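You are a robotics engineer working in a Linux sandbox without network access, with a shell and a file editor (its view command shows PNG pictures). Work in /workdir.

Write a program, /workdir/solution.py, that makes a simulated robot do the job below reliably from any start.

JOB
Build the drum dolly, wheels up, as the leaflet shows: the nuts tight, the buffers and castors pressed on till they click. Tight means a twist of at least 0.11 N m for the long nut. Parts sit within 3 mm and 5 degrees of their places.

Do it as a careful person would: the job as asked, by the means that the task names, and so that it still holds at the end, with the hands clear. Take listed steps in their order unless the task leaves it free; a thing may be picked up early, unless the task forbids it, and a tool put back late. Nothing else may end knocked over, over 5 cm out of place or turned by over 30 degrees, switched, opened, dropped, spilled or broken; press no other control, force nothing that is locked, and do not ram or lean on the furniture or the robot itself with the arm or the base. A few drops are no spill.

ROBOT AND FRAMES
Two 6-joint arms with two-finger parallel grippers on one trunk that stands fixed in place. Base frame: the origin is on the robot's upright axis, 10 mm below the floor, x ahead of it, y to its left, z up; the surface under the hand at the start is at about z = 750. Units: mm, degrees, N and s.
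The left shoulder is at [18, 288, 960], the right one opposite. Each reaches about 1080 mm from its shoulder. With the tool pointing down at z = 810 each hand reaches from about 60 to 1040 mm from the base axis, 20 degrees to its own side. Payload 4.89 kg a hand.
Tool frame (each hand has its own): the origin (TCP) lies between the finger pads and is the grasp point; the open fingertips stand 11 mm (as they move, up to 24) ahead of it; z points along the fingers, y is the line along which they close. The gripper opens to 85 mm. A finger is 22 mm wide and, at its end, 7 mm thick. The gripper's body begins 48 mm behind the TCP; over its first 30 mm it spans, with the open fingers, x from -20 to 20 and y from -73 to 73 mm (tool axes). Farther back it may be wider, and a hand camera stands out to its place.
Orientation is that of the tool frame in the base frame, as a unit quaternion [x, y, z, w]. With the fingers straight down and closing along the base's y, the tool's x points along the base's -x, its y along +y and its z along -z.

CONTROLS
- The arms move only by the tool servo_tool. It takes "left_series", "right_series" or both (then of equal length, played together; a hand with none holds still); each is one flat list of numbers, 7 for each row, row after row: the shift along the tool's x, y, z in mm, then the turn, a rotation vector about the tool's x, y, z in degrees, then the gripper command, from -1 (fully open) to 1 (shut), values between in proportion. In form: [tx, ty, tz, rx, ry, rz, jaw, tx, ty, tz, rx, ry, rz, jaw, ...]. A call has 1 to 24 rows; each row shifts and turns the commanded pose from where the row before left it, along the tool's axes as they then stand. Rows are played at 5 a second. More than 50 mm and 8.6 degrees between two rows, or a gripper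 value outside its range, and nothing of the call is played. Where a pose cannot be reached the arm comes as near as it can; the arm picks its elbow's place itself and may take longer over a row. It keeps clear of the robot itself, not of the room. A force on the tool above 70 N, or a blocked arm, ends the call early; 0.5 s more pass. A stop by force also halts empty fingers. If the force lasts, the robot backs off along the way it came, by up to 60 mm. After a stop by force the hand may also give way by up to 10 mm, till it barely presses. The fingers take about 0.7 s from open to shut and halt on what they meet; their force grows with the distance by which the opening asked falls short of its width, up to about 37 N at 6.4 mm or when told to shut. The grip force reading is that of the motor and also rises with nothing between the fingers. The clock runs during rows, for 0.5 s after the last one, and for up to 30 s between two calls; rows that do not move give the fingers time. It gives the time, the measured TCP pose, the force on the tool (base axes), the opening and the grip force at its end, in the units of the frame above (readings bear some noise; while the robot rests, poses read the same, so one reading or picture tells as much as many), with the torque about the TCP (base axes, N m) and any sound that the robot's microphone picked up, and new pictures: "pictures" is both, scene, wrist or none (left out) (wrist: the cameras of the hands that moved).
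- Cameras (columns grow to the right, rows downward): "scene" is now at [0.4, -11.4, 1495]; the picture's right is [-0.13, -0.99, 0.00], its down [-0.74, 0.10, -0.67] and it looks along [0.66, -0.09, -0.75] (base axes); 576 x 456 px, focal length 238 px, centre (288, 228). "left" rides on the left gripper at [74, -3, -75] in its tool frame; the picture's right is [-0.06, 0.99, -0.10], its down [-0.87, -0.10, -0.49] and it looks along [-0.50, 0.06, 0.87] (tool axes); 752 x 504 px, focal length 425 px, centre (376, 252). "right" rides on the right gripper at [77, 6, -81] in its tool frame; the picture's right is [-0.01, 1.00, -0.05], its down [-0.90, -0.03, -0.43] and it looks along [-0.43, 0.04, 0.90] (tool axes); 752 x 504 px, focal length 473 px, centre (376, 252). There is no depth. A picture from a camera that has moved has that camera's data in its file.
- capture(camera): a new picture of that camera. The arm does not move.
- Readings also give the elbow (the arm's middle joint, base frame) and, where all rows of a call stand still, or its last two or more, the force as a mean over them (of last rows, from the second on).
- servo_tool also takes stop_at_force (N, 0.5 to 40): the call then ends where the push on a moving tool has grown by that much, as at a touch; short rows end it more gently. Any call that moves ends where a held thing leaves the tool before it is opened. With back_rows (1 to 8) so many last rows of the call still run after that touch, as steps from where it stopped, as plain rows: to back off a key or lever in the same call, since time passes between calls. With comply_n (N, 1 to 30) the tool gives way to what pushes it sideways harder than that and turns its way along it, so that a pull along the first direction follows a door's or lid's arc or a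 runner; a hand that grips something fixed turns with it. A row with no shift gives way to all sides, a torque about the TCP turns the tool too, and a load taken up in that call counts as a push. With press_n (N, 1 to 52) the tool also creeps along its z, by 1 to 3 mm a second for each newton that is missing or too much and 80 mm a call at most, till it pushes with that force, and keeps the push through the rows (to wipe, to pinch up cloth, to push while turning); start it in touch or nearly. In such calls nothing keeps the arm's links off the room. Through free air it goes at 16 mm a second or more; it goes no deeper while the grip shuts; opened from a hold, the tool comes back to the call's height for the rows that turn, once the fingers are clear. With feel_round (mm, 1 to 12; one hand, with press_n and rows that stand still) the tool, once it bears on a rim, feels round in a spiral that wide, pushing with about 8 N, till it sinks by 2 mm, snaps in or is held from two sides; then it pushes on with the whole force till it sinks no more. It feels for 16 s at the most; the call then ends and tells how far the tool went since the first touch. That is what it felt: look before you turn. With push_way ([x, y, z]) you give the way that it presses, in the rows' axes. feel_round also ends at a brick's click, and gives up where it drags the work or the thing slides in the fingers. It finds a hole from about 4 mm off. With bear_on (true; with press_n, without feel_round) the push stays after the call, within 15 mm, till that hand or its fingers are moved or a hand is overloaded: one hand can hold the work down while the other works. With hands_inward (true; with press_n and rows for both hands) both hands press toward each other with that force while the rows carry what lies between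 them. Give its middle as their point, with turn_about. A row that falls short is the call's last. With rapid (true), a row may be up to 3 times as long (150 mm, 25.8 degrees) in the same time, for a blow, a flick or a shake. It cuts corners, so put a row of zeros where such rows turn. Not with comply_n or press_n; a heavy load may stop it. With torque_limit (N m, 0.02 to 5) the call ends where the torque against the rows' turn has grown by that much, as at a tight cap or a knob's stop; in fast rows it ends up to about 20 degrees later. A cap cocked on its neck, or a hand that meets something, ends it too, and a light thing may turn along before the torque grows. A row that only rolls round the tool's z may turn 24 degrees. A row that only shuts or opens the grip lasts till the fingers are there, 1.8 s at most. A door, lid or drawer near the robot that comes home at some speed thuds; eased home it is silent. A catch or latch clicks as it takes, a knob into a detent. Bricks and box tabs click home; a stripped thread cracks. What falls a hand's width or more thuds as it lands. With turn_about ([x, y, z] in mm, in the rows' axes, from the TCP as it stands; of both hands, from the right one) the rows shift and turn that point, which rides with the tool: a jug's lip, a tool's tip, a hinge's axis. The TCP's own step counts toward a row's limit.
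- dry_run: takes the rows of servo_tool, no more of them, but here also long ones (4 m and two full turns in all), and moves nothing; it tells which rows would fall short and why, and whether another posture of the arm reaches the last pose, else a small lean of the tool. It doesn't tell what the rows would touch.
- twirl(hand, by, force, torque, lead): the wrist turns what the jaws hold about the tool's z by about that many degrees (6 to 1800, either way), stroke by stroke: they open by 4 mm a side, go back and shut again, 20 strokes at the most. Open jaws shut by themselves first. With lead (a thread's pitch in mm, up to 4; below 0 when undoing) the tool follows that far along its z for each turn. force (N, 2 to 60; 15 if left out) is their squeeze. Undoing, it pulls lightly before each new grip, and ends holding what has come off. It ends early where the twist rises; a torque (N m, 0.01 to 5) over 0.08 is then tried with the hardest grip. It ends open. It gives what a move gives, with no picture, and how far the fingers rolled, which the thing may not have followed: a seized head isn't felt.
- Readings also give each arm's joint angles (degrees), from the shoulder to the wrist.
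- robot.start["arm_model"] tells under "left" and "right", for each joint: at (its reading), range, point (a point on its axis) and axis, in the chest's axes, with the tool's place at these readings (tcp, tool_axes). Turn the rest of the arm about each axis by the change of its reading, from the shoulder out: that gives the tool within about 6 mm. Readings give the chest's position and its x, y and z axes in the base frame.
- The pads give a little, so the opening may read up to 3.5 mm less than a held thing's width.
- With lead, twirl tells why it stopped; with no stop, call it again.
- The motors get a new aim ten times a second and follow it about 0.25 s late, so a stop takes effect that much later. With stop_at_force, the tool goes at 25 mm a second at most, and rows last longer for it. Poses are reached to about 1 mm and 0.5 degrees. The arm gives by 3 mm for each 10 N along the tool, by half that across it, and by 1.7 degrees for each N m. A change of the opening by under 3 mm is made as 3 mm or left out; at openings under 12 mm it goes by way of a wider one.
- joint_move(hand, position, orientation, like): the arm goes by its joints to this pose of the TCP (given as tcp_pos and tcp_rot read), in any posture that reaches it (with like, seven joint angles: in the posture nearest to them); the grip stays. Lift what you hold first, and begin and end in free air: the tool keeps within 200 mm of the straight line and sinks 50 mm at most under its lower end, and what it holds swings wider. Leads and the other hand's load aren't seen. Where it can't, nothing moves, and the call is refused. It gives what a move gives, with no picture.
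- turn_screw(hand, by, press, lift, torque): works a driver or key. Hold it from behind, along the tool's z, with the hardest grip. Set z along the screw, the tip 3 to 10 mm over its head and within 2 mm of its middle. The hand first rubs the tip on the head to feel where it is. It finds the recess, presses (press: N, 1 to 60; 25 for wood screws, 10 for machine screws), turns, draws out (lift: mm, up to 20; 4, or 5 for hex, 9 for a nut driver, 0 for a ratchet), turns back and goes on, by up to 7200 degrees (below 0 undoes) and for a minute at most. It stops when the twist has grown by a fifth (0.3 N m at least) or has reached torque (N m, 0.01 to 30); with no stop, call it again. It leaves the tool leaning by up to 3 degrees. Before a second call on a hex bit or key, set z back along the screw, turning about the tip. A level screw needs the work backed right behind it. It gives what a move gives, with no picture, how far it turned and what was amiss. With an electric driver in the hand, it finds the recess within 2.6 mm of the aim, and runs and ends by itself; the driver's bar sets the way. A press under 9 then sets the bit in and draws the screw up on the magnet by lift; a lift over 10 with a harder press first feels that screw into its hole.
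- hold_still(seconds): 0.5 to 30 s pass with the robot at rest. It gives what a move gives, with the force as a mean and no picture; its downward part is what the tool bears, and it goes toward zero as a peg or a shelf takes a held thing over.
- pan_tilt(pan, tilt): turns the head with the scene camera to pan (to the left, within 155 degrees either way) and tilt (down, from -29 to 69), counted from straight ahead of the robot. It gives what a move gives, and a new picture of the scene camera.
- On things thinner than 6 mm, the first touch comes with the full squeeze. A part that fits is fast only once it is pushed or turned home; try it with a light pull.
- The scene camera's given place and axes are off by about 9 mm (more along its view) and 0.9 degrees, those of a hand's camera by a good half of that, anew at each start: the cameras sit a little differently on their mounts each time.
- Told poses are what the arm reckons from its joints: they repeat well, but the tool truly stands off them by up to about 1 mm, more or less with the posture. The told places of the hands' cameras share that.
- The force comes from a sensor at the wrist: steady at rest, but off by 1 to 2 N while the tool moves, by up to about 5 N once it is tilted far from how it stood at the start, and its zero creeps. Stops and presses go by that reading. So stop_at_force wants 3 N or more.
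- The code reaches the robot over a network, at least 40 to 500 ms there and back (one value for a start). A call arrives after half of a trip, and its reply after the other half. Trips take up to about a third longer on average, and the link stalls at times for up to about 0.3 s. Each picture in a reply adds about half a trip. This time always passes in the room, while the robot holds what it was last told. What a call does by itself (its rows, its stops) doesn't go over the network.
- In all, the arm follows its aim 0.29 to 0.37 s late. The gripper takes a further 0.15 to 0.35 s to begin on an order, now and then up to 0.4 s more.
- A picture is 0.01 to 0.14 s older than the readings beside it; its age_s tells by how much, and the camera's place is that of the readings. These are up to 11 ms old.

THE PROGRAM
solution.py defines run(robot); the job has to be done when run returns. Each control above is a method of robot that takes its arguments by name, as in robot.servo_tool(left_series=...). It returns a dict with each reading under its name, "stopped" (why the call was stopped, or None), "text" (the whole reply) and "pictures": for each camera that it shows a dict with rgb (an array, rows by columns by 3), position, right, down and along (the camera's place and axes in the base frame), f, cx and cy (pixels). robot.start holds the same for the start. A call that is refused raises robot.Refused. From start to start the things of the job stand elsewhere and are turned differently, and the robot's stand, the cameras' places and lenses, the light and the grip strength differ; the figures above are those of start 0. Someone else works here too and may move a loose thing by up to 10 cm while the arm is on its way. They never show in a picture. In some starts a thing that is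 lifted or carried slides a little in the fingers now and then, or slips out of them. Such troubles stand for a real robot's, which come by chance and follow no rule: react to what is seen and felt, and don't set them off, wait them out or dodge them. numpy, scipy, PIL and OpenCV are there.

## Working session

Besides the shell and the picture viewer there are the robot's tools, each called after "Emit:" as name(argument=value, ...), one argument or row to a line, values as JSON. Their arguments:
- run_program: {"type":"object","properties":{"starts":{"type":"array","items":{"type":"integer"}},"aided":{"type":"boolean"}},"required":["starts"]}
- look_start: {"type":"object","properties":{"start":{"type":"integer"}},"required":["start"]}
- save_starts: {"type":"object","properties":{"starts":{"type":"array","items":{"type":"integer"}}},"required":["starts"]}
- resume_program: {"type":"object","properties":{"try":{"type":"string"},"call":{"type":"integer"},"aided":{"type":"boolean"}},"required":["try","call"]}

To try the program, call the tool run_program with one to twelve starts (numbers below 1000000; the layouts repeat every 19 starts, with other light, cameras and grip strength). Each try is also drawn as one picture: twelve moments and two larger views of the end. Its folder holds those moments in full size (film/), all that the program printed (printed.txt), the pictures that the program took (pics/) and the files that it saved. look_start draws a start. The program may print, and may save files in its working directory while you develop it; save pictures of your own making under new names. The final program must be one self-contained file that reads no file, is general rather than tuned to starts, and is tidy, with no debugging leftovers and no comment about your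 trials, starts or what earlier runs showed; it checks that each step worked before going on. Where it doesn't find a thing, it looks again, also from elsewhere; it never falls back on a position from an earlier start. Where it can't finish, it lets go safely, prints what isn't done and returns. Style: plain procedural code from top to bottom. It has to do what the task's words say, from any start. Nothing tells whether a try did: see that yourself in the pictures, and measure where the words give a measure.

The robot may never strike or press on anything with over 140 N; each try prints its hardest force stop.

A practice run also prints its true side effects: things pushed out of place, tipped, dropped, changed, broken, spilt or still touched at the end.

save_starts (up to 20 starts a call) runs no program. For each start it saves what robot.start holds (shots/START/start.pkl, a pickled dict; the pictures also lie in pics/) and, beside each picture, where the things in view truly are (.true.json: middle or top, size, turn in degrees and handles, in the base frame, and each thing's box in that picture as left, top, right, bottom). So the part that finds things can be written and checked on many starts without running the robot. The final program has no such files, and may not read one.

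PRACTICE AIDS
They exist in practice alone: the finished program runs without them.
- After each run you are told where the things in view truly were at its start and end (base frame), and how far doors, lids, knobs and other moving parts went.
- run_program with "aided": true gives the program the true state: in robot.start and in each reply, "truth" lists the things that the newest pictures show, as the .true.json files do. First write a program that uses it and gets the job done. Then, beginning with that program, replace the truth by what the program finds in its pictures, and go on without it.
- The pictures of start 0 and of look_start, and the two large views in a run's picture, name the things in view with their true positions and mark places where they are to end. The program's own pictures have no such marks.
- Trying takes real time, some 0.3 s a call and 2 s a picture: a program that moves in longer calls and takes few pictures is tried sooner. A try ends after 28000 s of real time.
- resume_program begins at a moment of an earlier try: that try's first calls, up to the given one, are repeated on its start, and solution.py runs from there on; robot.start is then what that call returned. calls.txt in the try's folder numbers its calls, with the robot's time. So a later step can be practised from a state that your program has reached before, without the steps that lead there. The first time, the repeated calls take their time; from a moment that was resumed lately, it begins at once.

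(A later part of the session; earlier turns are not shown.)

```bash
                    best = Record(cost=total + room[0] / 4, hand=hand, grip=inverse(pose) @ part.pose, goal=goal,
                                  point=idea.point, width=idea.width, openings=(wide, room[1]))
    return best if best.cost < np.inf else None


# How far above home a part stands before it is fastened, and how far above that it first meets its stud, pin or socket.
PROUD = {"leg": 0, "washer": 0, "nut": 7.3, "buffer": 1.2, "castor": 1.3}
ENTRY = {"leg": STUD_TOP - PAN_TOP, "washer": STUD_TOP - PAN_TOP - LEG_TOP, "nut": 5.5,
         "buffer": RIM_PIN_TOP - PAN_TOP - 1.2, "castor": STEM - 1.3}


def seat_goals(part):
    """The free seats, with each way that the part may be turned there; those far from a hand are served first."""
    kind, goals = part.kind, []
    for seat, yaw in product(set(range(4)) - set(seated(kind)), [0] if kind == "leg" else range(-180, 180, 30)):
        pose = seat_pose(kind, seat) @ frame((PROUD[kind] + 8 * (kind == "washer")) * Z, turn(Z, yaw))
        swivel = 4 + abs(yaw) / 30 if kind == "castor" and yaw else 0
        goals.append(Record(pose=pose, seat=seat, yaw=yaw, rise=ENTRY[kind] * world.scale + 22,
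                            cost={hand: swivel + max(0, 950 - length(pose[:3, 3] - world.arms[hand].points[0])) / 200
                                  for hand in HANDS}))
    return goals


def free_spots(part, hands):
    """Clear spots on the bench, the best first, that these hands reach easily."""
    taken = np.uint8(inside_bench(MAP) < 15)
    for thing in obstacles(part):
        corners = (from_shape(thing, thing.shape.corners)[:, :2] - MAP[0, 0])[:, ::-1] / 2
        cv2.fillConvexPoly(taken, cv2.convexHull(corners.astype(np.int32)), 1)
    room = 2 * cv2.distanceTransform(1 - taken, cv2.DIST_L2, 5) - part.shape.radius * part.scale
    stretch = np.max([np.linalg.norm(MAP - world.arms[hand].points[0, :2], axis=2) for hand in hands], 0)
    chart = np.minimum(room, 35) - 0.25 * np.maximum(stretch - 770, 0) - 0.02 * np.linalg.norm(MAP - middle(part)[:2], axis=2)
    chart[room < 4], spots = -np.inf, []
    while len(spots) < 3 and chart.max() > -np.inf:
        spots.append(np.r_[peak(chart), world.table])
        chart[np.linalg.norm(MAP - spots[-1][:2], axis=2) < 70] = -np.inf
    return spots


def bench_goals(part, hands):
    """Places on the bench from which the part will be easier to mount: upright, else with its top toward the robot."""
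    goals = []
    for (order, spot), (rank, (roll, pitch, _)) in product(enumerate(free_spots(part, hands)), enumerate(RESTING[part.kind])):
        for yaw in range(0, 360, 30):
            axes = turn(Z, yaw) @ turn(Y, pitch) @ turn(X, roll)
            for spin in range(0, 360 if roll == 90 else 1, {"nut": 60, "buffer": 30}.get(part.kind, 360)):
                cost = 2 * order + 8 * rank + 4 * (1 + axes[0, 2]) + 2 * (part.kind == "leg") * abs(axes[1, 0])
                goals.append(Record(pose=resting(part.kind, axes @ turn(Z, spin), spot + Z).pose, seat=None, rise=35,
                                    cost=dict.fromkeys(HANDS, cost)))
    return goals


E
cat > src/l_handle.py <<'E'
# ---------------------------------------------------------------- handling

def settle(hand, pose):
    """Moves to the pose, and corrects what the arm is left off sideways."""
    move(hand, pose, step=15)
    for _ in range(2):
        if length(tool(hand)[:2, 3] - pose[:2, 3]) > 0.5:
            move(hand, pose)


def feel_to(hand, pose, force=7):
    """Moves slowly toward the pose till something is touched; returns how far from it the tool ends."""
    follow_path(hand, [pose], step=5, rest=1, stop_at_force=force)
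    return length(tool(hand)[:3, 3] - pose[:3, 3])


def push_down(hand, force, seconds, **options):
    here = tool(hand)
    return play({hand: [here] * round(5 * seconds)}, press_n=force, push_way=(-here[2, :3]).tolist(), **options)


def grip(hand, pose, width):
    """Feels its way in to the pose and shuts the jaws on something of that width."""
    if feel_to(hand, pose) > 3:
        raise Trouble("the fingers met something on the way in")
    set_jaws(hand, 0)
    if abs(opening(hand) - width) > 4:
        raise Trouble(f"the jaws shut to {opening(hand):.0f} mm instead of {width:.0f} mm")


def let_go(hand, width):
    set_jaws(hand, width)
    world.loads[hand] = None
    move(hand, clear_of(tool(hand), 12), clear_of(tool(hand), 42), step=15, rest=0)


def held_pose(hand):
    return tool(hand) @ world.loads[hand].grip


def pick(part, plan):
    hand = plan.hand
    world.jaws[hand] = plan.openings[0]
    travel(hand, clear_of(part.pose @ inverse(plan.grip), 40))
    before = middle(part)
    if not refit(part, [snap(hand)], rise=0, start=1.5) and part.kind != "nut" or length(middle(part) - before) > 4:
        raise Trouble(f"a {part.kind} is no longer where it was")
    pose = part.pose @ inverse(plan.grip)
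    move(hand, clear_of(pose, 28), step=15, rest=0)
    grip(hand, pose, plan.width)
    held = inverse(tool(hand)) @ part.pose
    world.loads[hand] = Record(part=part, grip=shifted(held, -apply(held, plan.point * part.scale)[1] * Y),
                               width=opening(hand), origin=part.pose)
    if feel_to(hand, shifted(tool(hand), 12 * Z), force=9) > 3:
        world.loads[hand] = None
        raise Trouble(f"a {part.kind} is caught on something")
    move(hand, shifted(tool(hand), 28 * Z), step=20, rest=0)


def measure_load(hand, view):
    """Finds how the part now lies in the jaws; it may have slid."""
    load = world.loads[hand]
    part, axes = load.part, tool(hand)[:3, :3]
    if opening(hand) < load.width / 2:
        raise Trouble(f"a {part.kind} slipped out of the jaws")
    steady = new_part(part.kind, held_pose(hand))
    as_picked = steady.pose[:3, :3] @ load.origin[:3, :3].T
    steady.score = fit(steady, [view], (1, 1, 0), (0, 0, 1), start=1.2, axes=as_picked)
    pivot = apply(tool(hand), 16 * Z)
    slid = best_fit([new_part(part.kind, frame(pivot + axes @ [aside, 0, ahead], turn(axes[:, 1], swing))
                              @ frame(-pivot) @ held_pose(hand))
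                     for aside, ahead, swing in product((-5, 0, 5), (0, 6), (-15, 0, 15))],
                    [view], (4, 0.5, 4), (3, 10, 3), start=3, axes=axes)
    best = slid if slid.score > steady.score + 0.12 else steady
    if best.score < 0.6 * FOUND[part.kind]:
        raise Trouble(f"a {part.kind} cannot be made out in the jaws")
    part.pose, load.grip = best.pose, inverse(tool(hand)) @ best.pose


def set_down(hand, place, width):
    """Puts the held part on the bench at this place."""
    part = world.loads[hand].part
    travel(hand, shifted(place, 35 * Z) @ inverse(world.loads[hand].grip))
    feel_to(hand, shifted(tool(hand), -40 * Z), force=4)
    part.pose, part.flat = held_pose(hand), False
    let_go(hand, width)


def thread_on(part, plan):
    """Takes the held part to its seat, and lets it down over the stud or pin, or into the socket."""
    hand, goal, kind = plan.hand, plan.goal, part.kind
    load, entry = world.loads[hand], ENTRY[kind] * world.scale
    travel(hand, shifted(goal.pose, goal.rise * Z) @ inverse(load.grip))
    for attempt in range(3):
        view = snap(hand)
        measure_load(hand, view)
        if not refit(world.pan, [view], rise=0) or kind == "castor" and not refit(seated("leg")[goal.seat], [view], rise=0):
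            raise Trouble("the pan is no longer where it was")
        place = seat_pose(kind, goal.seat) @ frame(PROUD[kind] * Z, turn(Z, goal.yaw))
        if kind not in ("leg", "castor"):
            place[:3, :3] = aligning(part.pose[:3, 2], Z) @ part.pose[:3, :3]
        above = shifted(place, (entry + 2.5) * Z) @ inverse(load.grip)
        if hand_gap(above, load.width, obstacles(part)) < 2 or not reaches(hand, above):
            raise Trouble(f"a {kind} has turned too far in the jaws")
        settle(hand, above)
        left = entry + 2.5
        for options in ({}, {}, {"feel_round": 3}, {}, {"feel_round": 2}, {}):
            push_down(hand, 5 if kind == "washer" else 7, min(1 + left / 14, 4.5), **options)
            left = held_pose(hand)[2, 3] - place[2, 3]
            if left < (8 if kind == "washer" else 2.3):
                part.pose, part.seat, part.flat = place, goal.seat, True
                let_go(hand, plan.openings[1])
                return
        move(hand, shifted(tool(hand), (goal.rise - left) * Z), step=8)
    raise Trouble(f"a {kind} does not go on")


def check_seat(part, proud):
    """Looks at the pan and at the part on it; returns how far the part stands above home."""
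    spot = (2 * middle(part) + middle(world.pan)) / 3
    views = [look(spot, 210)]
    views.append(look(spot, 210, unlike=views))
    if not refit(world.pan, views, rise=0, start=5):
        raise Trouble("the pan is no longer where it was")
    home = seat_pose(part.kind, part.seat)
    turns = range(0, 60, 15) if part.kind == "nut" else [0]
    seen = best_fit([new_part(part.kind, frame(home[:3, 3] + proud * Z, part.pose[:3, :3] @ turn(Z, yaw))) for yaw in turns],
                    views, 3, (1, 1, 10), others=obstacles(part))
    off = seen.pose[:3, 3] - home[:3, 3]
    if seen.score < 0.75 * FOUND[part.kind] or length(off[:2]) > 2.8 or abs(off[2] - proud) > 2.5:
        raise Trouble(f"a {part.kind} does not sit where it should")
    part.pose = frame(home[:3, 3] + [*off[:2], proud], turn(Z, heading(seen.pose[:, 0])))


def from_the_top(part, point, yaws, width, swing=0):
    """A hand and its pose, fingers down, their tips at the point; it must be able to swing round the part's axis."""
    centre = part.pose[:3, 3]
    for hand, yaw in product(by_nearness(point), sorted(map(wrap, yaws), key=lambda yaw: abs(yaw + swing / 2))):
        pose = frame(point + fingertip(0) * Z, pointing(yaw))
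        poses = [frame(centre, turn(Z, by)) @ frame(-centre) @ pose for by in np.linspace(0, swing, 2 + int(abs(swing) / 10))]
        if all(hand_gap(p, width, obstacles(part)) > 1 and reaches(hand, p) for p in poses + [shifted(pose, 45 * Z)]):
            world.jaws[hand] = width
            travel(hand, shifted(pose, 40 * Z))
            return hand, pose
    raise Trouble(f"no hand can get at a {part.kind} from above")


def aim_again(hand, part, pose):
    """The pose, corrected by where this hand's own camera sees the part."""
    before = middle(part)
    if refit(part, [snap(hand)], rise=0) and length(middle(part) - before) < 4:
        return shifted(pose, (middle(part) - before) * [1, 1, 0])
    raise Trouble(f"a {part.kind} is no longer where it was")


def tighten(nut):
    hand, pose = from_the_top(nut, middle(nut) - 7 * Z, heading(nut.pose[:, 0]) + np.arange(0, 360, 60), 32)
    grip(hand, aim_again(hand, nut, pose), 18 * nut.scale)
    for _ in range(5):
        reply = call("twirl", hand=hand, by=1800, lead=1.25 * nut.scale, torque=0.2)
        if reply["stopped"]:
            break
    let_go(hand, 32)
    if "twist" not in str(reply["stopped"]):
        raise Trouble(f"a nut did not come tight: {reply['stopped']}")


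def swivel(castor):
    """Turns a castor in its socket till the wheel trails outward, as the leaflet shows."""
    for _ in range(4):
        swing = wrap(heading(seat_pose("castor", castor.seat)[:, 0]) - heading(castor.pose[:, 0]))
        if abs(swing) < 2.2:
            return
        swing, centre = np.clip(swing, -120, 120), castor.pose[:3, 3]
        hand, pose = from_the_top(castor, from_shape(castor, WHEEL) - 8 * Z,
                                  heading(castor.pose[:, 0]) + np.array([0, 180]), 38, swing)
        grip(hand, aim_again(hand, castor, pose), 23.1 * castor.scale)
        swings = [frame(centre, turn(Z, by)) @ frame(-centre) for by in np.linspace(0, swing, 2 + int(abs(swing) / 6))]
        move(hand, *[by @ tool(hand) for by in swings[1:]])
        castor.pose = swings[-1] @ castor.pose
        let_go(hand, 38)
        check_seat(castor, PROUD["castor"])
    raise Trouble("a castor does not turn in its socket")


def press_home(part):
    """Presses on the part's top with the shut fingers, harder and harder, till it clicks."""
    top = from_shape(part, WHEEL + 20 * Z if part.kind == "castor" else BUFFER_TOP * Z)
    hand, pose = from_the_top(part, top, heading(part.pose[:, 0]) + np.arange(0, 360, 90), 0)
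    move(hand, shifted(aim_again(hand, part, pose), 6 * Z), step=15, rest=0)
    for force in (12, 24, 36, 50, 52):
        if world.clicks == part.clicks:
            push_down(hand, force, 1)
    move(hand, shifted(tool(hand), 40 * Z), step=15, rest=0)
    if world.clicks == part.clicks:
        raise Trouble(f"a {part.kind} did not click")


def fasten(part):
    check_seat(part, PROUD[part.kind])
    if part.kind == "nut":
        tighten(part)
    if part.kind == "castor":
        swivel(part)
    if part.kind in ("buffer", "castor"):
        press_home(part)
    if PROUD[part.kind]:
        check_seat(part, 0)
    part.done = True


E
cat > src/m_run.py <<'E'
# ---------------------------------------------------------------- the job

def next_part(kind):
    """One that waits on its seat, else the one that gave least trouble, lies on top and is nearest."""
    parts = [part for part in world.parts if part.kind == kind and not part.done]
    if not parts:
        raise Trouble(f"a {kind} is missing")
    return min(parts, key=lambda part: (part.seat is None, part.failures, length(middle(part)[:2]) - 30 * middle(part)[2]))


def advance(part):
    """Takes a part to its seat and fastens it or, where that cannot be done in one go, lays it down handier."""
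    part.clicks = world.clicks
    if part.seat is None:
        inspect(part)
        seats = seat_goals(part)
        plan = plan_transfer(part, seats)
        if not plan:
            hands = [min(HANDS, key=lambda hand: length(spot - world.arms[hand].points[0]))
                     for spot in (middle(part), min((goal.pose[:3, 3] for goal in seats), key=lambda at: length(at - middle(part))))]
            plan = plan_transfer(part, bench_goals(part, hands))
        if not plan:
            raise Trouble(f"there is no way to take hold of a {part.kind}")
        pick(part, plan)
        if plan.goal.seat is None:
            set_down(plan.hand, plan.goal.pose, plan.openings[1])
            return
        thread_on(part, plan)
    fasten(part)


def clear_hands():
    """Lays down whatever a hand still holds, and takes both hands away."""
    for hand in HANDS:
        load = world.loads[hand]
        if load and opening(hand) > 3:
            set_down(hand, load.origin, opening(hand) + 10)
        elif hand_height(tool(hand), 85) < 120:
            let_go(hand, max(world.jaws[hand], opening(hand) + 8))
        world.loads[hand] = None
        park(hand)
        set_jaws(hand, 85)


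def undone(kind):
    return 4 - sum(part.kind == kind and part.done for part in world.parts)


def run(robot):
    world.robot, world.reading, world.clicks, world.dice = robot, robot.start, 0, np.random.default_rng(0)
    world.arms = {hand: read_arm(robot.start, hand) for hand in HANDS}
    world.jaws, world.loads = dict.fromkeys(HANDS, 85), dict.fromkeys(HANDS)
    world.mounts, world.parts, world.woodwork = dict.fromkeys(HANDS, np.eye(4)), [], []
    take_stock(learn_bench(), ORDER[0])
    troubles = 0
    for kind in ORDER:
        while undone(kind) and troubles < 4:
            part = None
            try:
                part = next_part(kind)
                advance(part)
            except Trouble as trouble:
                print(f"Trouble: {trouble}")
                troubles += 1
                if part:
                    part.failures += 1
                clear_hands()
                take_stock(survey_views(), kind)
    clear_hands()
    print({kind: undone(kind) for kind in ORDER})
E
python3 - <<'E'
def sub(f,a,b):
    s=open(f).read(); assert a in s,(f,a); open(f,'w').write(s.replace(a,b))
sub('/workdir/src/i_bench.py','def explain(view, parts, furniture):','def explain(view):')
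sub('/workdir/src/i_bench.py','view.screens + parts)\n    for thing in furniture:','view.screens + world.parts + [world.leaflet])\n    for thing in [world.bench, world.pan] + world.woodwork:')
sub('/workdir/dev/det.py','    for v in V: explain(v,[],[])\n','    world.parts=[]; world.woodwork=[]\n')
sub('/workdir/dev/det.py','world.bench,wall=find_bench(V); world.woodwork=find_woodwork(V); world.fixtures=[wall,world.leaflet]+world.woodwork;','world.bench,world.wall=find_bench(V); [explain(v) for v in V]; world.woodwork=find_woodwork(V);')
sub('/workdir/dev/det.py',"    if not os.environ.get('NOPARTS'): find_parts(V)\n","""    find_flat_parts(V)
    for t in truth:
        for k in ORDER:
            if k in t['name'] and min(length(middle(p)-t['centre']) for p in world.parts)>6:
                c=np.array(t['centre']); S=likely_spots(k,V); print('   MISSED',k,c,'spot rank',[j for j,s in enumerate(S) if length((s-c)[:2])<25],try_spot([k],c,V,leniency=.75) or try_spot([k],c,V,True))
""")
sub('/workdir/dev/det.py','for k in FOUND:','for k in ORDER:'); sub('/workdir/dev/det.py','for k in FOUND)','for k in ORDER)'); sub('/workdir/dev/det.py','fixtures parts','wall parts')
E
cd /workdir/dev; export OMP_NUM_THREADS=1 OPENBLAS_NUM_THREADS=1; (python3 det.py 0 1 2 3 4 5 6 7 8 > /tmp/d1 2>&1 &  python3 det.py 9 10 11 12 13 14 15 16 17 18 > /tmp/d2 2>&1; wait); cat /tmp/d1 /tmp/d2 | sed 's/ 0\./ ./g; s/dz.*bench [^]]*\]//; s/leg.*castor:/castor:/' | cut -c1-230
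```

```text
0  [('block', '0.80 .95'), ('strip', '0.54 1.07')]
   MISSED nut [ 972. -517.  758.] spot rank [0, 2] False
   19  castor: .41(1) .52(1) .54(1) .43(1) t 1 4 1 17 [('long nut', [972.0, -517.0, 758.0])]
1  [('block', '0.86 .98'), ('strip', '0.55 1.00')]
   MISSED castor [ 744. -321.  770.] spot rank [0, 1, 4] True
   20  castor: .59(1) .63(1) .62(1) .35(17) t 1 4 2 37 [('swivel castor', [744.0, -321.0, 770.0])]
2  [('block', '0.78 1.02'), ('strip', '0.56 1.07')]
   20  castor: .39(6) .57(1) .57(1) .62(1) t 0 4 1 14 []
3  [('block', '0.88 .96'), ('strip', '0.56 .97')]
   20  castor: .51(?) .61(1) .58(1) .63(1) t 1 4 1 14 []
4  [('block', '0.86 .98'), ('strip', '0.53 1.11')]
   20  castor: .56(?) .57(1) .55(1) .56(1) t 1 4 2 17 []
5  [('block', '0.76 .96'), ('strip', '0.49 1.00')]
   20  castor: .51(1) .53(1) .52(1) .53(1) t 1 4 1 16 []
6  [('block', '0.87 1.04'), ('strip', '0.54 .97')]
   20  castor: .54(1) .57(0) .56(0) .56(0) t 1 4 1 15 []
7  [('block', '0.81 1.00'), ('strip', '0.52 1.05')]
   20  castor: .56(1) .63(1) .66(1) .66(1) t 1 3 1 14 []
8  [('block', '0.88 1.02'), ('strip', '0.59 1.00')]
   20  castor: .59(1) .48(1) .54(1) .57(0) t 0 4 1 13 []
9  [('block', '0.84 1.05'), ('strip', '0.51 1.04')]
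   20  castor: .53(1) .62(1) .59(1) .56(?) t 1 4 2 17 []
10  [('block', '0.87 1.03'), ('strip', '0.49 1.12')]
   20  castor: .57(0) .61(1) .56(1) .61(1) t 1 4 2 14 []
11  [('block', '0.72 1.05'), ('strip', '0.55 .99')]
   20  castor: .56(1) .48(1) .53(2) .38(1) t 1 4 1 19 []
12  [('block', '0.82 1.01'), ('strip', '0.57 .98')]
   MISSED nut [1046.  314.  755.] spot rank [0, 1] True
   20  castor: .53(3) .56(2) .55(3) .52(3) t 0 4 1 19 [('long nut', [1046.0, 314.0, 755.0])]
13  [('block', '0.86 .96'), ('strip', '0.53 .97')]
   MISSED leg [576. 259. 748.] spot rank [] False
   MISSED nut [937. 435. 750.] spot rank [1] True
   20  castor: .47(1) .49(1) .49(1) .48(1) t 0 4 2 21 [('dolly leg', [576.0, 259.0, 748.0])]
14  [('block', '0.84 .99'), ('strip', '0.51 1.06')]
   20  castor: .43(1) .45(0) .51(0) .44(0) t 1 4 1 15 []
15  [('block', '0.84 1.03'), ('strip', '0.48 1.09')]
   MISSED leg [560. 234. 752.] spot rank [] False
   20  castor: .67(?) .58(0) .67(1) .44(0) t 1 4 2 22 [('dolly leg', [560.0, 234.0, 752.0])]
16  [('block', '0.80 1.01'), ('strip', '0.51 1.11')]
   MISSED nut [902. 370. 749.] spot rank [0, 6] True
   20  castor: .49(1) .54(1) .54(1) .62(1) t 1 4 2 21 []
17  [('block', '0.83 1.02'), ('strip', '0.50 1.05')]
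   20  castor: .64(1) .65(?) .57(1) .64(1) t 1 4 1 15 []
18  [('block', '0.84 .94'), ('strip', '0.58 1.00')]
   20  castor: .65(1) .64(1) .64(1) .45(2) t 0 3 1 21 []
```

```bash
cd /workdir && wc -l src/*.py dev/*.py && cat src/a_geom.py src/b_shapes.py src/c_things.py src/d_vision.py
```

```text
    84 src/a_geom.py
   123 src/b_shapes.py
    12 src/c_things.py
   147 src/d_vision.py
   116 src/e_arm.py
   137 src/f_plan.py
   103 src/g_survey.py
    95 src/h_search.py
   160 src/i_bench.py
   233 src/j_parts.py
   161 src/k_grasp.py
   211 src/l_handle.py
    70 src/m_run.py
    64 dev/base0.py
    27 dev/boot.py
    42 dev/cal1.py
    30 dev/det.py
    50 dev/dims.py
    29 dev/exp1.py
    12 dev/m1.py
    23 dev/m2.py
     6 dev/m3.py
    12 dev/m4.py
    19 dev/mont.py
    17 dev/mos.py
    20 dev/mos2.py
    12 dev/prep.py
    34 dev/t.py
    57 dev/u.py
  2106 total
"""Builds the drum dolly: legs, washers, long nuts, buffers and castors, in the leaflet's order.

Things are found by fitting edge models to the pictures of the hand cameras. Poses are 4 x 4
matrices in the base frame; units are mm, degrees and N.
"""
from functools import lru_cache
from itertools import product
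from types import SimpleNamespace as Record

import cv2
import numpy as np
from numpy.lib.stride_tricks import sliding_window_view
from scipy.optimize import least_squares
from scipy.spatial import ConvexHull
from scipy.spatial.transform import Rotation

HANDS = ("left", "right")
SIDE = {"left": 1, "right": -1}
OTHER = {"left": "right", "right": "left"}
X, Y, Z = np.eye(3)

# All that the program has learnt about the robot and the bench.
world = Record()


# ---------------------------------------------------------------- geometry

def unit(v):
    return v / np.maximum(np.linalg.norm(v, axis=-1, keepdims=True), 1e-9)


def length(v):
    return float(np.linalg.norm(v))


def turn(axis, degrees):
    return Rotation.from_rotvec(np.asarray(axis, float) * degrees, degrees=True).as_matrix()


def frame(position=(0, 0, 0), axes=np.eye(3)):
    pose = np.eye(4)
    pose[:3, :3], pose[:3, 3] = axes, position
    return pose


def inverse(pose):
    return frame(-pose[:3, 3] @ pose[:3, :3], pose[:3, :3].T)


def apply(pose, points):
    return np.asarray(points, float) @ pose[:3, :3].T + pose[:3, 3]


def shifted(pose, by):
    return frame(pose[:3, 3] + by, pose[:3, :3])


def turn_between(a, b):
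    """Rotation vector, in a's axes, that takes a's orientation to b's."""
    return Rotation.from_matrix(a[:3, :3].T @ b[:3, :3]).as_rotvec(degrees=True)


def angle(a, b):
    return float(np.degrees(np.arccos(np.clip(unit(a) @ unit(b), -1, 1))))


def aligning(a, b):
    """The smallest rotation that takes direction a to direction b."""
    return turn(unit(np.cross(a, b)), angle(a, b))


def heading(v):
    return float(np.degrees(np.arctan2(v[1], v[0])))


def wrap(degrees, period=360):
    return (degrees + period / 2) % period - period / 2


def pointing(yaw=0, pitch=0, roll=0):
    """Tool axes: fingers down, the camera facing `yaw`, the fingers leaning that way by `pitch`."""
    return turn(Z, yaw) @ turn(Y, -pitch) @ turn(X, roll) @ np.diag([-1.0, 1, -1])


# ---------------------------------------------------------------- shapes
# A shape is a union of convex solids. Its edge table has one row per piece of edge:
# point, direction, the normals of the two faces, whether it is a crease, and its length.

def solid(corners):
    hull = ConvexHull(corners)
    rows = []
    for face, (triangle, neighbours) in enumerate(zip(hull.simplices, hull.neighbors)):
        for k, other in enumerate(neighbours):
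            n1, n2 = hull.equations[face, :3], hull.equations[other, :3]
            if other < face or n1 @ n2 > 0.9999:
                continue
            a, b = corners[triangle[k - 1]], corners[triangle[k - 2]]
            span = length(b - a)
            count = int(np.ceil(span / (2.5 + span / 40)))
            for t in (np.arange(count) + 0.5) / count:
                rows.append([*(a + t * (b - a)), *(b - a) / span, *n1, *n2, n1 @ n2 < 0.75, span / count])
    middle = (corners.min(0) + corners.max(0)) / 2
    return Record(edges=np.array(rows), planes=np.unique(hull.equations.round(4), axis=0), corners=corners,
                  middle=middle, radius=np.linalg.norm(corners - middle, axis=1).max())


def box(xs, ys, zs):
    return solid(np.array(list(product(xs, ys, zs)), float))


def turned(profile, at=(0, 0, 0), axes=np.eye(3), sides=20):
    """A solid of revolution from (radius, height) pairs."""
    around = np.arange(sides) * 2 * np.pi / sides
    return solid(apply(frame(at, axes), [(r * np.cos(a), r * np.sin(a), z) for r, z in profile for a in around]))


def ring(radius, at, normal=Z, sides=16):
    """The edge of a hole in a face."""
    across = unit(np.cross(normal, [0.6, 0.5, 0.4]))
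    spokes = [turn(normal, 360 * k / sides) @ across for k in range(sides)]
    return np.array([[*(at + radius * s), *np.cross(normal, s), *normal, *normal, 1, 2 * np.pi * radius / sides]
                     for s in spokes])


def union(solids, rings=()):
    corners = np.vstack([s.corners for s in solids])
    middle = (corners.min(0) + corners.max(0)) / 2
    return Record(solids=solids, edges=np.vstack([s.edges for s in solids] + list(rings)), corners=corners,
                  middle=middle, radius=np.linalg.norm(corners - middle, axis=1).max())


FINGER = union([solid(np.array([(x, y, z) for x in (-12, 12) for y, z in ((-1, 1), (8, 1), (14, -8), (15, -38), (-1, -38))],
                               float)), box((-20, 20), (-2, 36), (-70, -36))])


# The kit's proportions. All its parts share one scale, which is measured on the pan.
PAN_TOP, STUD_TOP, PIN_TOP, RIM_PIN_TOP = 28.0, 60.0, 40.0, 41.0
LEG_TOP, SOCKET_TOP, SOCKET_AT = 16.3, 24.0, 48.0
WASHER_TOP, NUT_HALF, BUFFER_TOP, STEM = 3.0, 14.0, 19.6, 19.6
WHEEL = np.array([11.5, 0, 33.9])


def on_pan(radius, degrees, height=0.0):
    return turn(Z, degrees) @ [radius, 0, height]


def pan_shape():
    solids = [turned([(140.5, 0), (139, PAN_TOP - 1.8), (131, PAN_TOP)], sides=90)]
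    for quarter in range(0, 360, 90):
        for radius, top, bevel, at in ((3.9, STUD_TOP, 0.8, on_pan(72, quarter + 45)),
                                       (3.0, PIN_TOP, 1.3, on_pan(40, quarter + 45)),
                                       (3.9, RIM_PIN_TOP, 1.5, on_pan(122.2, quarter))):
            solids.append(turned([(radius, PAN_TOP), (radius, top - bevel), (radius - bevel, top)], at, sides=12))
    return union(solids)


def leg_shape():
    """The origin is under the stud's hole; x points to the socket."""
    return union([box((-45.6, 63.6), (-12.8, 12.8), (0, LEG_TOP)),
                  turned([(11.7, LEG_TOP), (11.7, SOCKET_TOP)], (SOCKET_AT, 0, 0))],
                 [ring(3.6, [-32, 0, LEG_TOP]), ring(4.6, [0, 0, LEG_TOP]), ring(5.4, [SOCKET_AT, 0, SOCKET_TOP]),
                  ring(3.6, [-32, 0, 0], -Z), ring(4.6, [0, 0, 0], -Z)])


def nut_shape():
    """The origin is its middle; only the lower end is open."""
    return union([turned([(9.8, 0.8 - NUT_HALF), (9.8, NUT_HALF - 0.8)], sides=6)], [ring(4.2, -NUT_HALF * Z, -Z)])


def castor_shape():
    """The origin is under the collar, on the stem's axis; the wheel trails toward x."""
    plate = [(-11.8, 9), (11.8, 9), (19, 30.9), (15.2, 39.9), (10.5, 40.9), (4.2, 38.7)]
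    tyre = [(radius, side * half) for radius, half in ((16.7, 8.7), (19.1, 7.7), (20.1, 5.3)) for side in (-1, 1)]
    solids = [turned([(3, -STEM), (4.4, 2 - STEM), (5, 4 - STEM), (5, 0)], sides=12),
              turned([(12, 0), (14, 2), (14, 6.5), (12.5, 9)]), turned(tyre, WHEEL, turn(X, 90), 28)]
    rings = []
    for side in (-1, 1):
        solids.append(solid(np.array([(x, side * y, z) for x, z in plate for y in (10.2, 11.7)])))
        rings += [ring(12.5, WHEEL + side * 9 * Y, side * Y, 24), ring(3.9, WHEEL + side * 12 * Y, side * Y, 10)]
    return union(solids, rings)


def leaflet_shape():
    """It leans back from the origin; its printed rules count as edges."""
    slope, face = np.array([0.485, 0, 1]), unit(np.array([-1, 0, 0.485]))
    rules = [[*(slope * h + y * Y), *unit(slope), *face, *face, 1, 8] for y in (-99, 0, 99) for h in range(14, 240, 8)]
    rules += [[*(slope * 126 + y * Y), *Y, *face, *face, 1, 8] for y in range(-196, 197, 8)]
    side = [(2, 0), (2, 4), (131, 270), (140, 270), (160, 4), (160, 0)]
    return union([solid(np.array([(x, y, z) for x, z in side for y in (-205, 205)], float))], [np.array(rules)])


SHAPES = {
    "leaflet": leaflet_shape(),
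    "block": union([box((-117, 117), (-25.5, 25.5), (0, 26))], [ring(6, [x, 0, 26]) for x in (-89, -29.7, 29.7, 89)]),
    "strip": union([box((-110, 110), (-21, 21), (0, 7.5))]
                   + [box((x - 6.6, x + 6.6), (-18.8, 18.8), (7.5, 16.5)) for x in (-84, -28, 28, 84)]),
    "pan": pan_shape(), "leg": leg_shape(), "nut": nut_shape(), "castor": castor_shape(),
    "washer": union([turned([(13.1, 0), (13.1, WASHER_TOP)])], [ring(4.7, WASHER_TOP * Z)]),
    "buffer": union([turned([(21, 0), (22, BUFFER_TOP - 3.5), (21, BUFFER_TOP)], sides=32)], [ring(4.5, 0 * Z, -Z)]),
}


def new_part(kind, pose, scale=None):
    return Record(kind=kind, shape=SHAPES[kind], pose=pose, scale=scale or world.scale,
                  flat=True, seat=None, done=False, failures=0)


def to_shape(thing, points):
    return (points - thing.pose[:3, 3]) @ thing.pose[:3, :3] / thing.scale


def from_shape(thing, points):
    return apply(thing.pose, np.asarray(points, float) * thing.scale)


def middle(thing):
    return from_shape(thing, thing.shape.middle)


# ---------------------------------------------------------------- seeing

def edge_tensor(rgb):
    """Per pixel, the products of the colour gradients (xx, xy, yy), in units of the picture's grain."""
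    image = cv2.GaussianBlur(np.sqrt(rgb.astype(np.float32) + 8), (0, 0), 0.8)
    gx, gy = cv2.Scharr(image, cv2.CV_32F, 1, 0) / 32, cv2.Scharr(image, cv2.CV_32F, 0, 1) / 32
    total = np.ones((1, 3), np.float32)
    tensor = cv2.merge([cv2.transform(a * b, total) for a, b in ((gx, gx), (gx, gy), (gy, gy))])
    grain = np.sqrt(np.median(tensor[::4, ::4, 0] + tensor[::4, ::4, 2]))
    return tensor / np.float32(0.04 + 1.5 * grain) ** 2


def project(view, points):
    local = (points - view.pose[:3, 3]) @ view.pose[:3, :3]
    depth = np.maximum(local[..., 2], 1)
    return local[..., :2] / depth[..., None] * view.f + view.centre, depth


def in_picture(view, pixels, margin=3):
    height, width = view.rgb.shape[:2]
    return np.all((pixels > margin) & (pixels < [width - 1 - margin, height - 1 - margin]), axis=-1)


def sample(image, pixels):
    pixels = pixels.astype(np.float32)
    return cv2.remap(image, pixels[..., 0], pixels[..., 1], cv2.INTER_LINEAR)


def hidden(points, eye, things):
    """Which points the things hide from the eye."""
    result = np.zeros(len(points), bool)

    def passing(starts, end, body):
        rays = end - starts
        t = np.clip(np.sum((body.middle - starts) * rays, 1) / np.sum(rays * rays, 1), 0, 1)
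        return np.sum((starts + t[:, None] * rays - body.middle) ** 2, 1) < body.radius ** 2

    for thing in things:
        starts, end = to_shape(thing, points), to_shape(thing, eye)
        if not passing(starts, end, thing.shape).any():
            continue
        for body in thing.shape.solids:
            near = np.flatnonzero(passing(starts, end, body) & ~result)
            if len(near):
                height = starts[near] @ body.planes[:, :3].T + body.planes[:, 3] + 0.3
                rate = (end - starts[near]) @ body.planes[:, :3].T + 1e-9
                t = -height / rate
                result[near] = np.where(rate < 0, t, 0).max(1) < np.where(rate > 0, t, 1).min(1)
    return result


def facing_edges(shape, eye):
    """The rows of the edge table that lie on an outline or are creases turned to the eye."""
    edges = shape.edges
    sight = eye - edges[:, :3]
    first, second = np.sum(sight * edges[:, 6:9], 1) > 0, np.sum(sight * edges[:, 9:12], 1) > 0
    return edges[(first != second) | (first & (edges[:, 12] > 0))]


def visible_edges(thing, view, others=()):
    """Points, directions and lengths of the pieces of edge that the view should show."""
    eye = view.pose[:3, 3]
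    edges = facing_edges(thing.shape, to_shape(thing, eye))
    points = from_shape(thing, edges[:, :3])
    keep = in_picture(view, project(view, points)[0])
    keep[keep] = ~hidden(points[keep], eye, [thing, *view.screens, *others])
    return points[keep], edges[keep, 3:6] @ thing.pose[:3, :3].T, edges[keep, 13]


def edge_normals(view, points, directions):
    """Pixels of the points, the picture's unit normals to the edges, and how little each is foreshortened."""
    pixels, depth = project(view, points)
    along = project(view, points + directions)[0] - pixels
    return pixels, unit(along[:, ::-1] * [-1, 1]), np.minimum(np.linalg.norm(along, axis=1) * depth / view.f, 1)


def edge_strength(tensor, nx, ny):
    """Gradient across an edge with that normal, less the gradient along it."""
    across = tensor[..., 0] * (nx * nx) + tensor[..., 1] * (2 * nx * ny) + tensor[..., 2] * (ny * ny)
    along = tensor[..., 0] + tensor[..., 2] - across
    across, along = np.maximum(across, 1e-6), np.maximum(along, 0)
    return np.sqrt(across), (across / (across + along)) ** 4


def match_edges(view, pixels, normals, spread):
    """For each model edge: the offset in pixels to the picture's edge near it, and how sure that is (0 to 1)."""
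    reach = int(np.ceil(2.5 * spread)) + 1
    steps = np.arange(-reach, reach + 1)
    tensor = sample(view.tensor, pixels[:, None] + steps[:, None] * normals[:, None])
    strength, parallel = edge_strength(tensor, normals[:, :1], normals[:, 1:])
    before, here, after = strength[:, :-2], strength[:, 1:-1], strength[:, 2:]
    peak = (here > before) & (here >= after)
    offsets = steps[1:-1] + np.where(peak, (after - before) / np.maximum(2 * (2 * here - before - after), 1e-6), 0)
    weights = peak * parallel[:, 1:-1] * here ** 2 / (here ** 2 + 1) * np.exp(-0.5 * (offsets / spread) ** 2)
    pull = weights ** 2 * np.sqrt(here)
    return np.sum(pull * offsets, 1) / (pull.sum(1) + 1e-9), weights.max(1)


def fit(thing, views, shift, tilt, start=2.0, others=(), axes=np.eye(3), stretch=0):
    """Moves the thing till its edges lie on those in the views, and returns how well they do (0 to 1).

    shift, tilt: how far it may be off along and about each of `axes` (0 holds it fast).
    start: how far from the model's edges, in mm, the search begins.
    """
    freedom = np.r_[np.broadcast_to(shift, 3), np.radians(np.broadcast_to(tilt, 3)), stretch]
    gone = np.zeros(7)
    for reach in np.geomspace(start, 0.3, 4 + int(2 * start)):
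        pivot, rows, offsets, weights = middle(thing), [], [], []
        for view in views:
            points, directions, lengths = visible_edges(thing, view, others)
            if len(points) < 4:
                continue
            pixels, normals, facing = edge_normals(view, points, directions)
            depth = project(view, points)[1]
            offset, sure = match_edges(view, pixels, normals, max(0.9, reach * view.f / np.median(depth)))
            slant = -np.sum(normals * (pixels - view.centre), 1) / view.f
            push = np.c_[normals, slant] @ view.pose[:3, :3].T * (view.f / depth)[:, None]
            arm = points - pivot
            rows.append(np.c_[push @ axes, np.cross(arm, push) @ axes, np.sum(push * arm, 1)] * freedom)
            offsets.append(offset)
            weights.append(sure * lengths * facing)
        if not rows:
            return 0.0
        rows, offsets, weights = np.vstack(rows), np.concatenate(offsets), np.concatenate(weights) / 4
        step = np.linalg.solve((rows.T * weights) @ rows + np.eye(7), rows.T @ (weights * offsets) - gone)
        gone += step
        step = step * freedom
        rotation = turn(axes @ step[3:6], np.degrees(1))
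        thing.pose = frame(pivot + axes @ step[:3] + rotation @ (thing.pose[:3, 3] - pivot),
                           rotation @ thing.pose[:3, :3])
        thing.scale *= 1 + step[6]
    return agreement(thing, views, others)


def agreement(thing, views, others=()):
    """The share of the thing's edges that the views show where they should be."""
    found, total = 0.0, 1e-6
    for view in views:
        points, directions, lengths = visible_edges(thing, view, others)
        if len(points) >= 4:
            pixels, normals, facing = edge_normals(view, points, directions)
            spread = max(1.0, 0.5 * view.f / np.median(project(view, points)[1]))
            found += np.sum(match_edges(view, pixels, normals, spread)[1] * lengths * facing)
            total += np.sum(lengths * facing)
    return found / total
```

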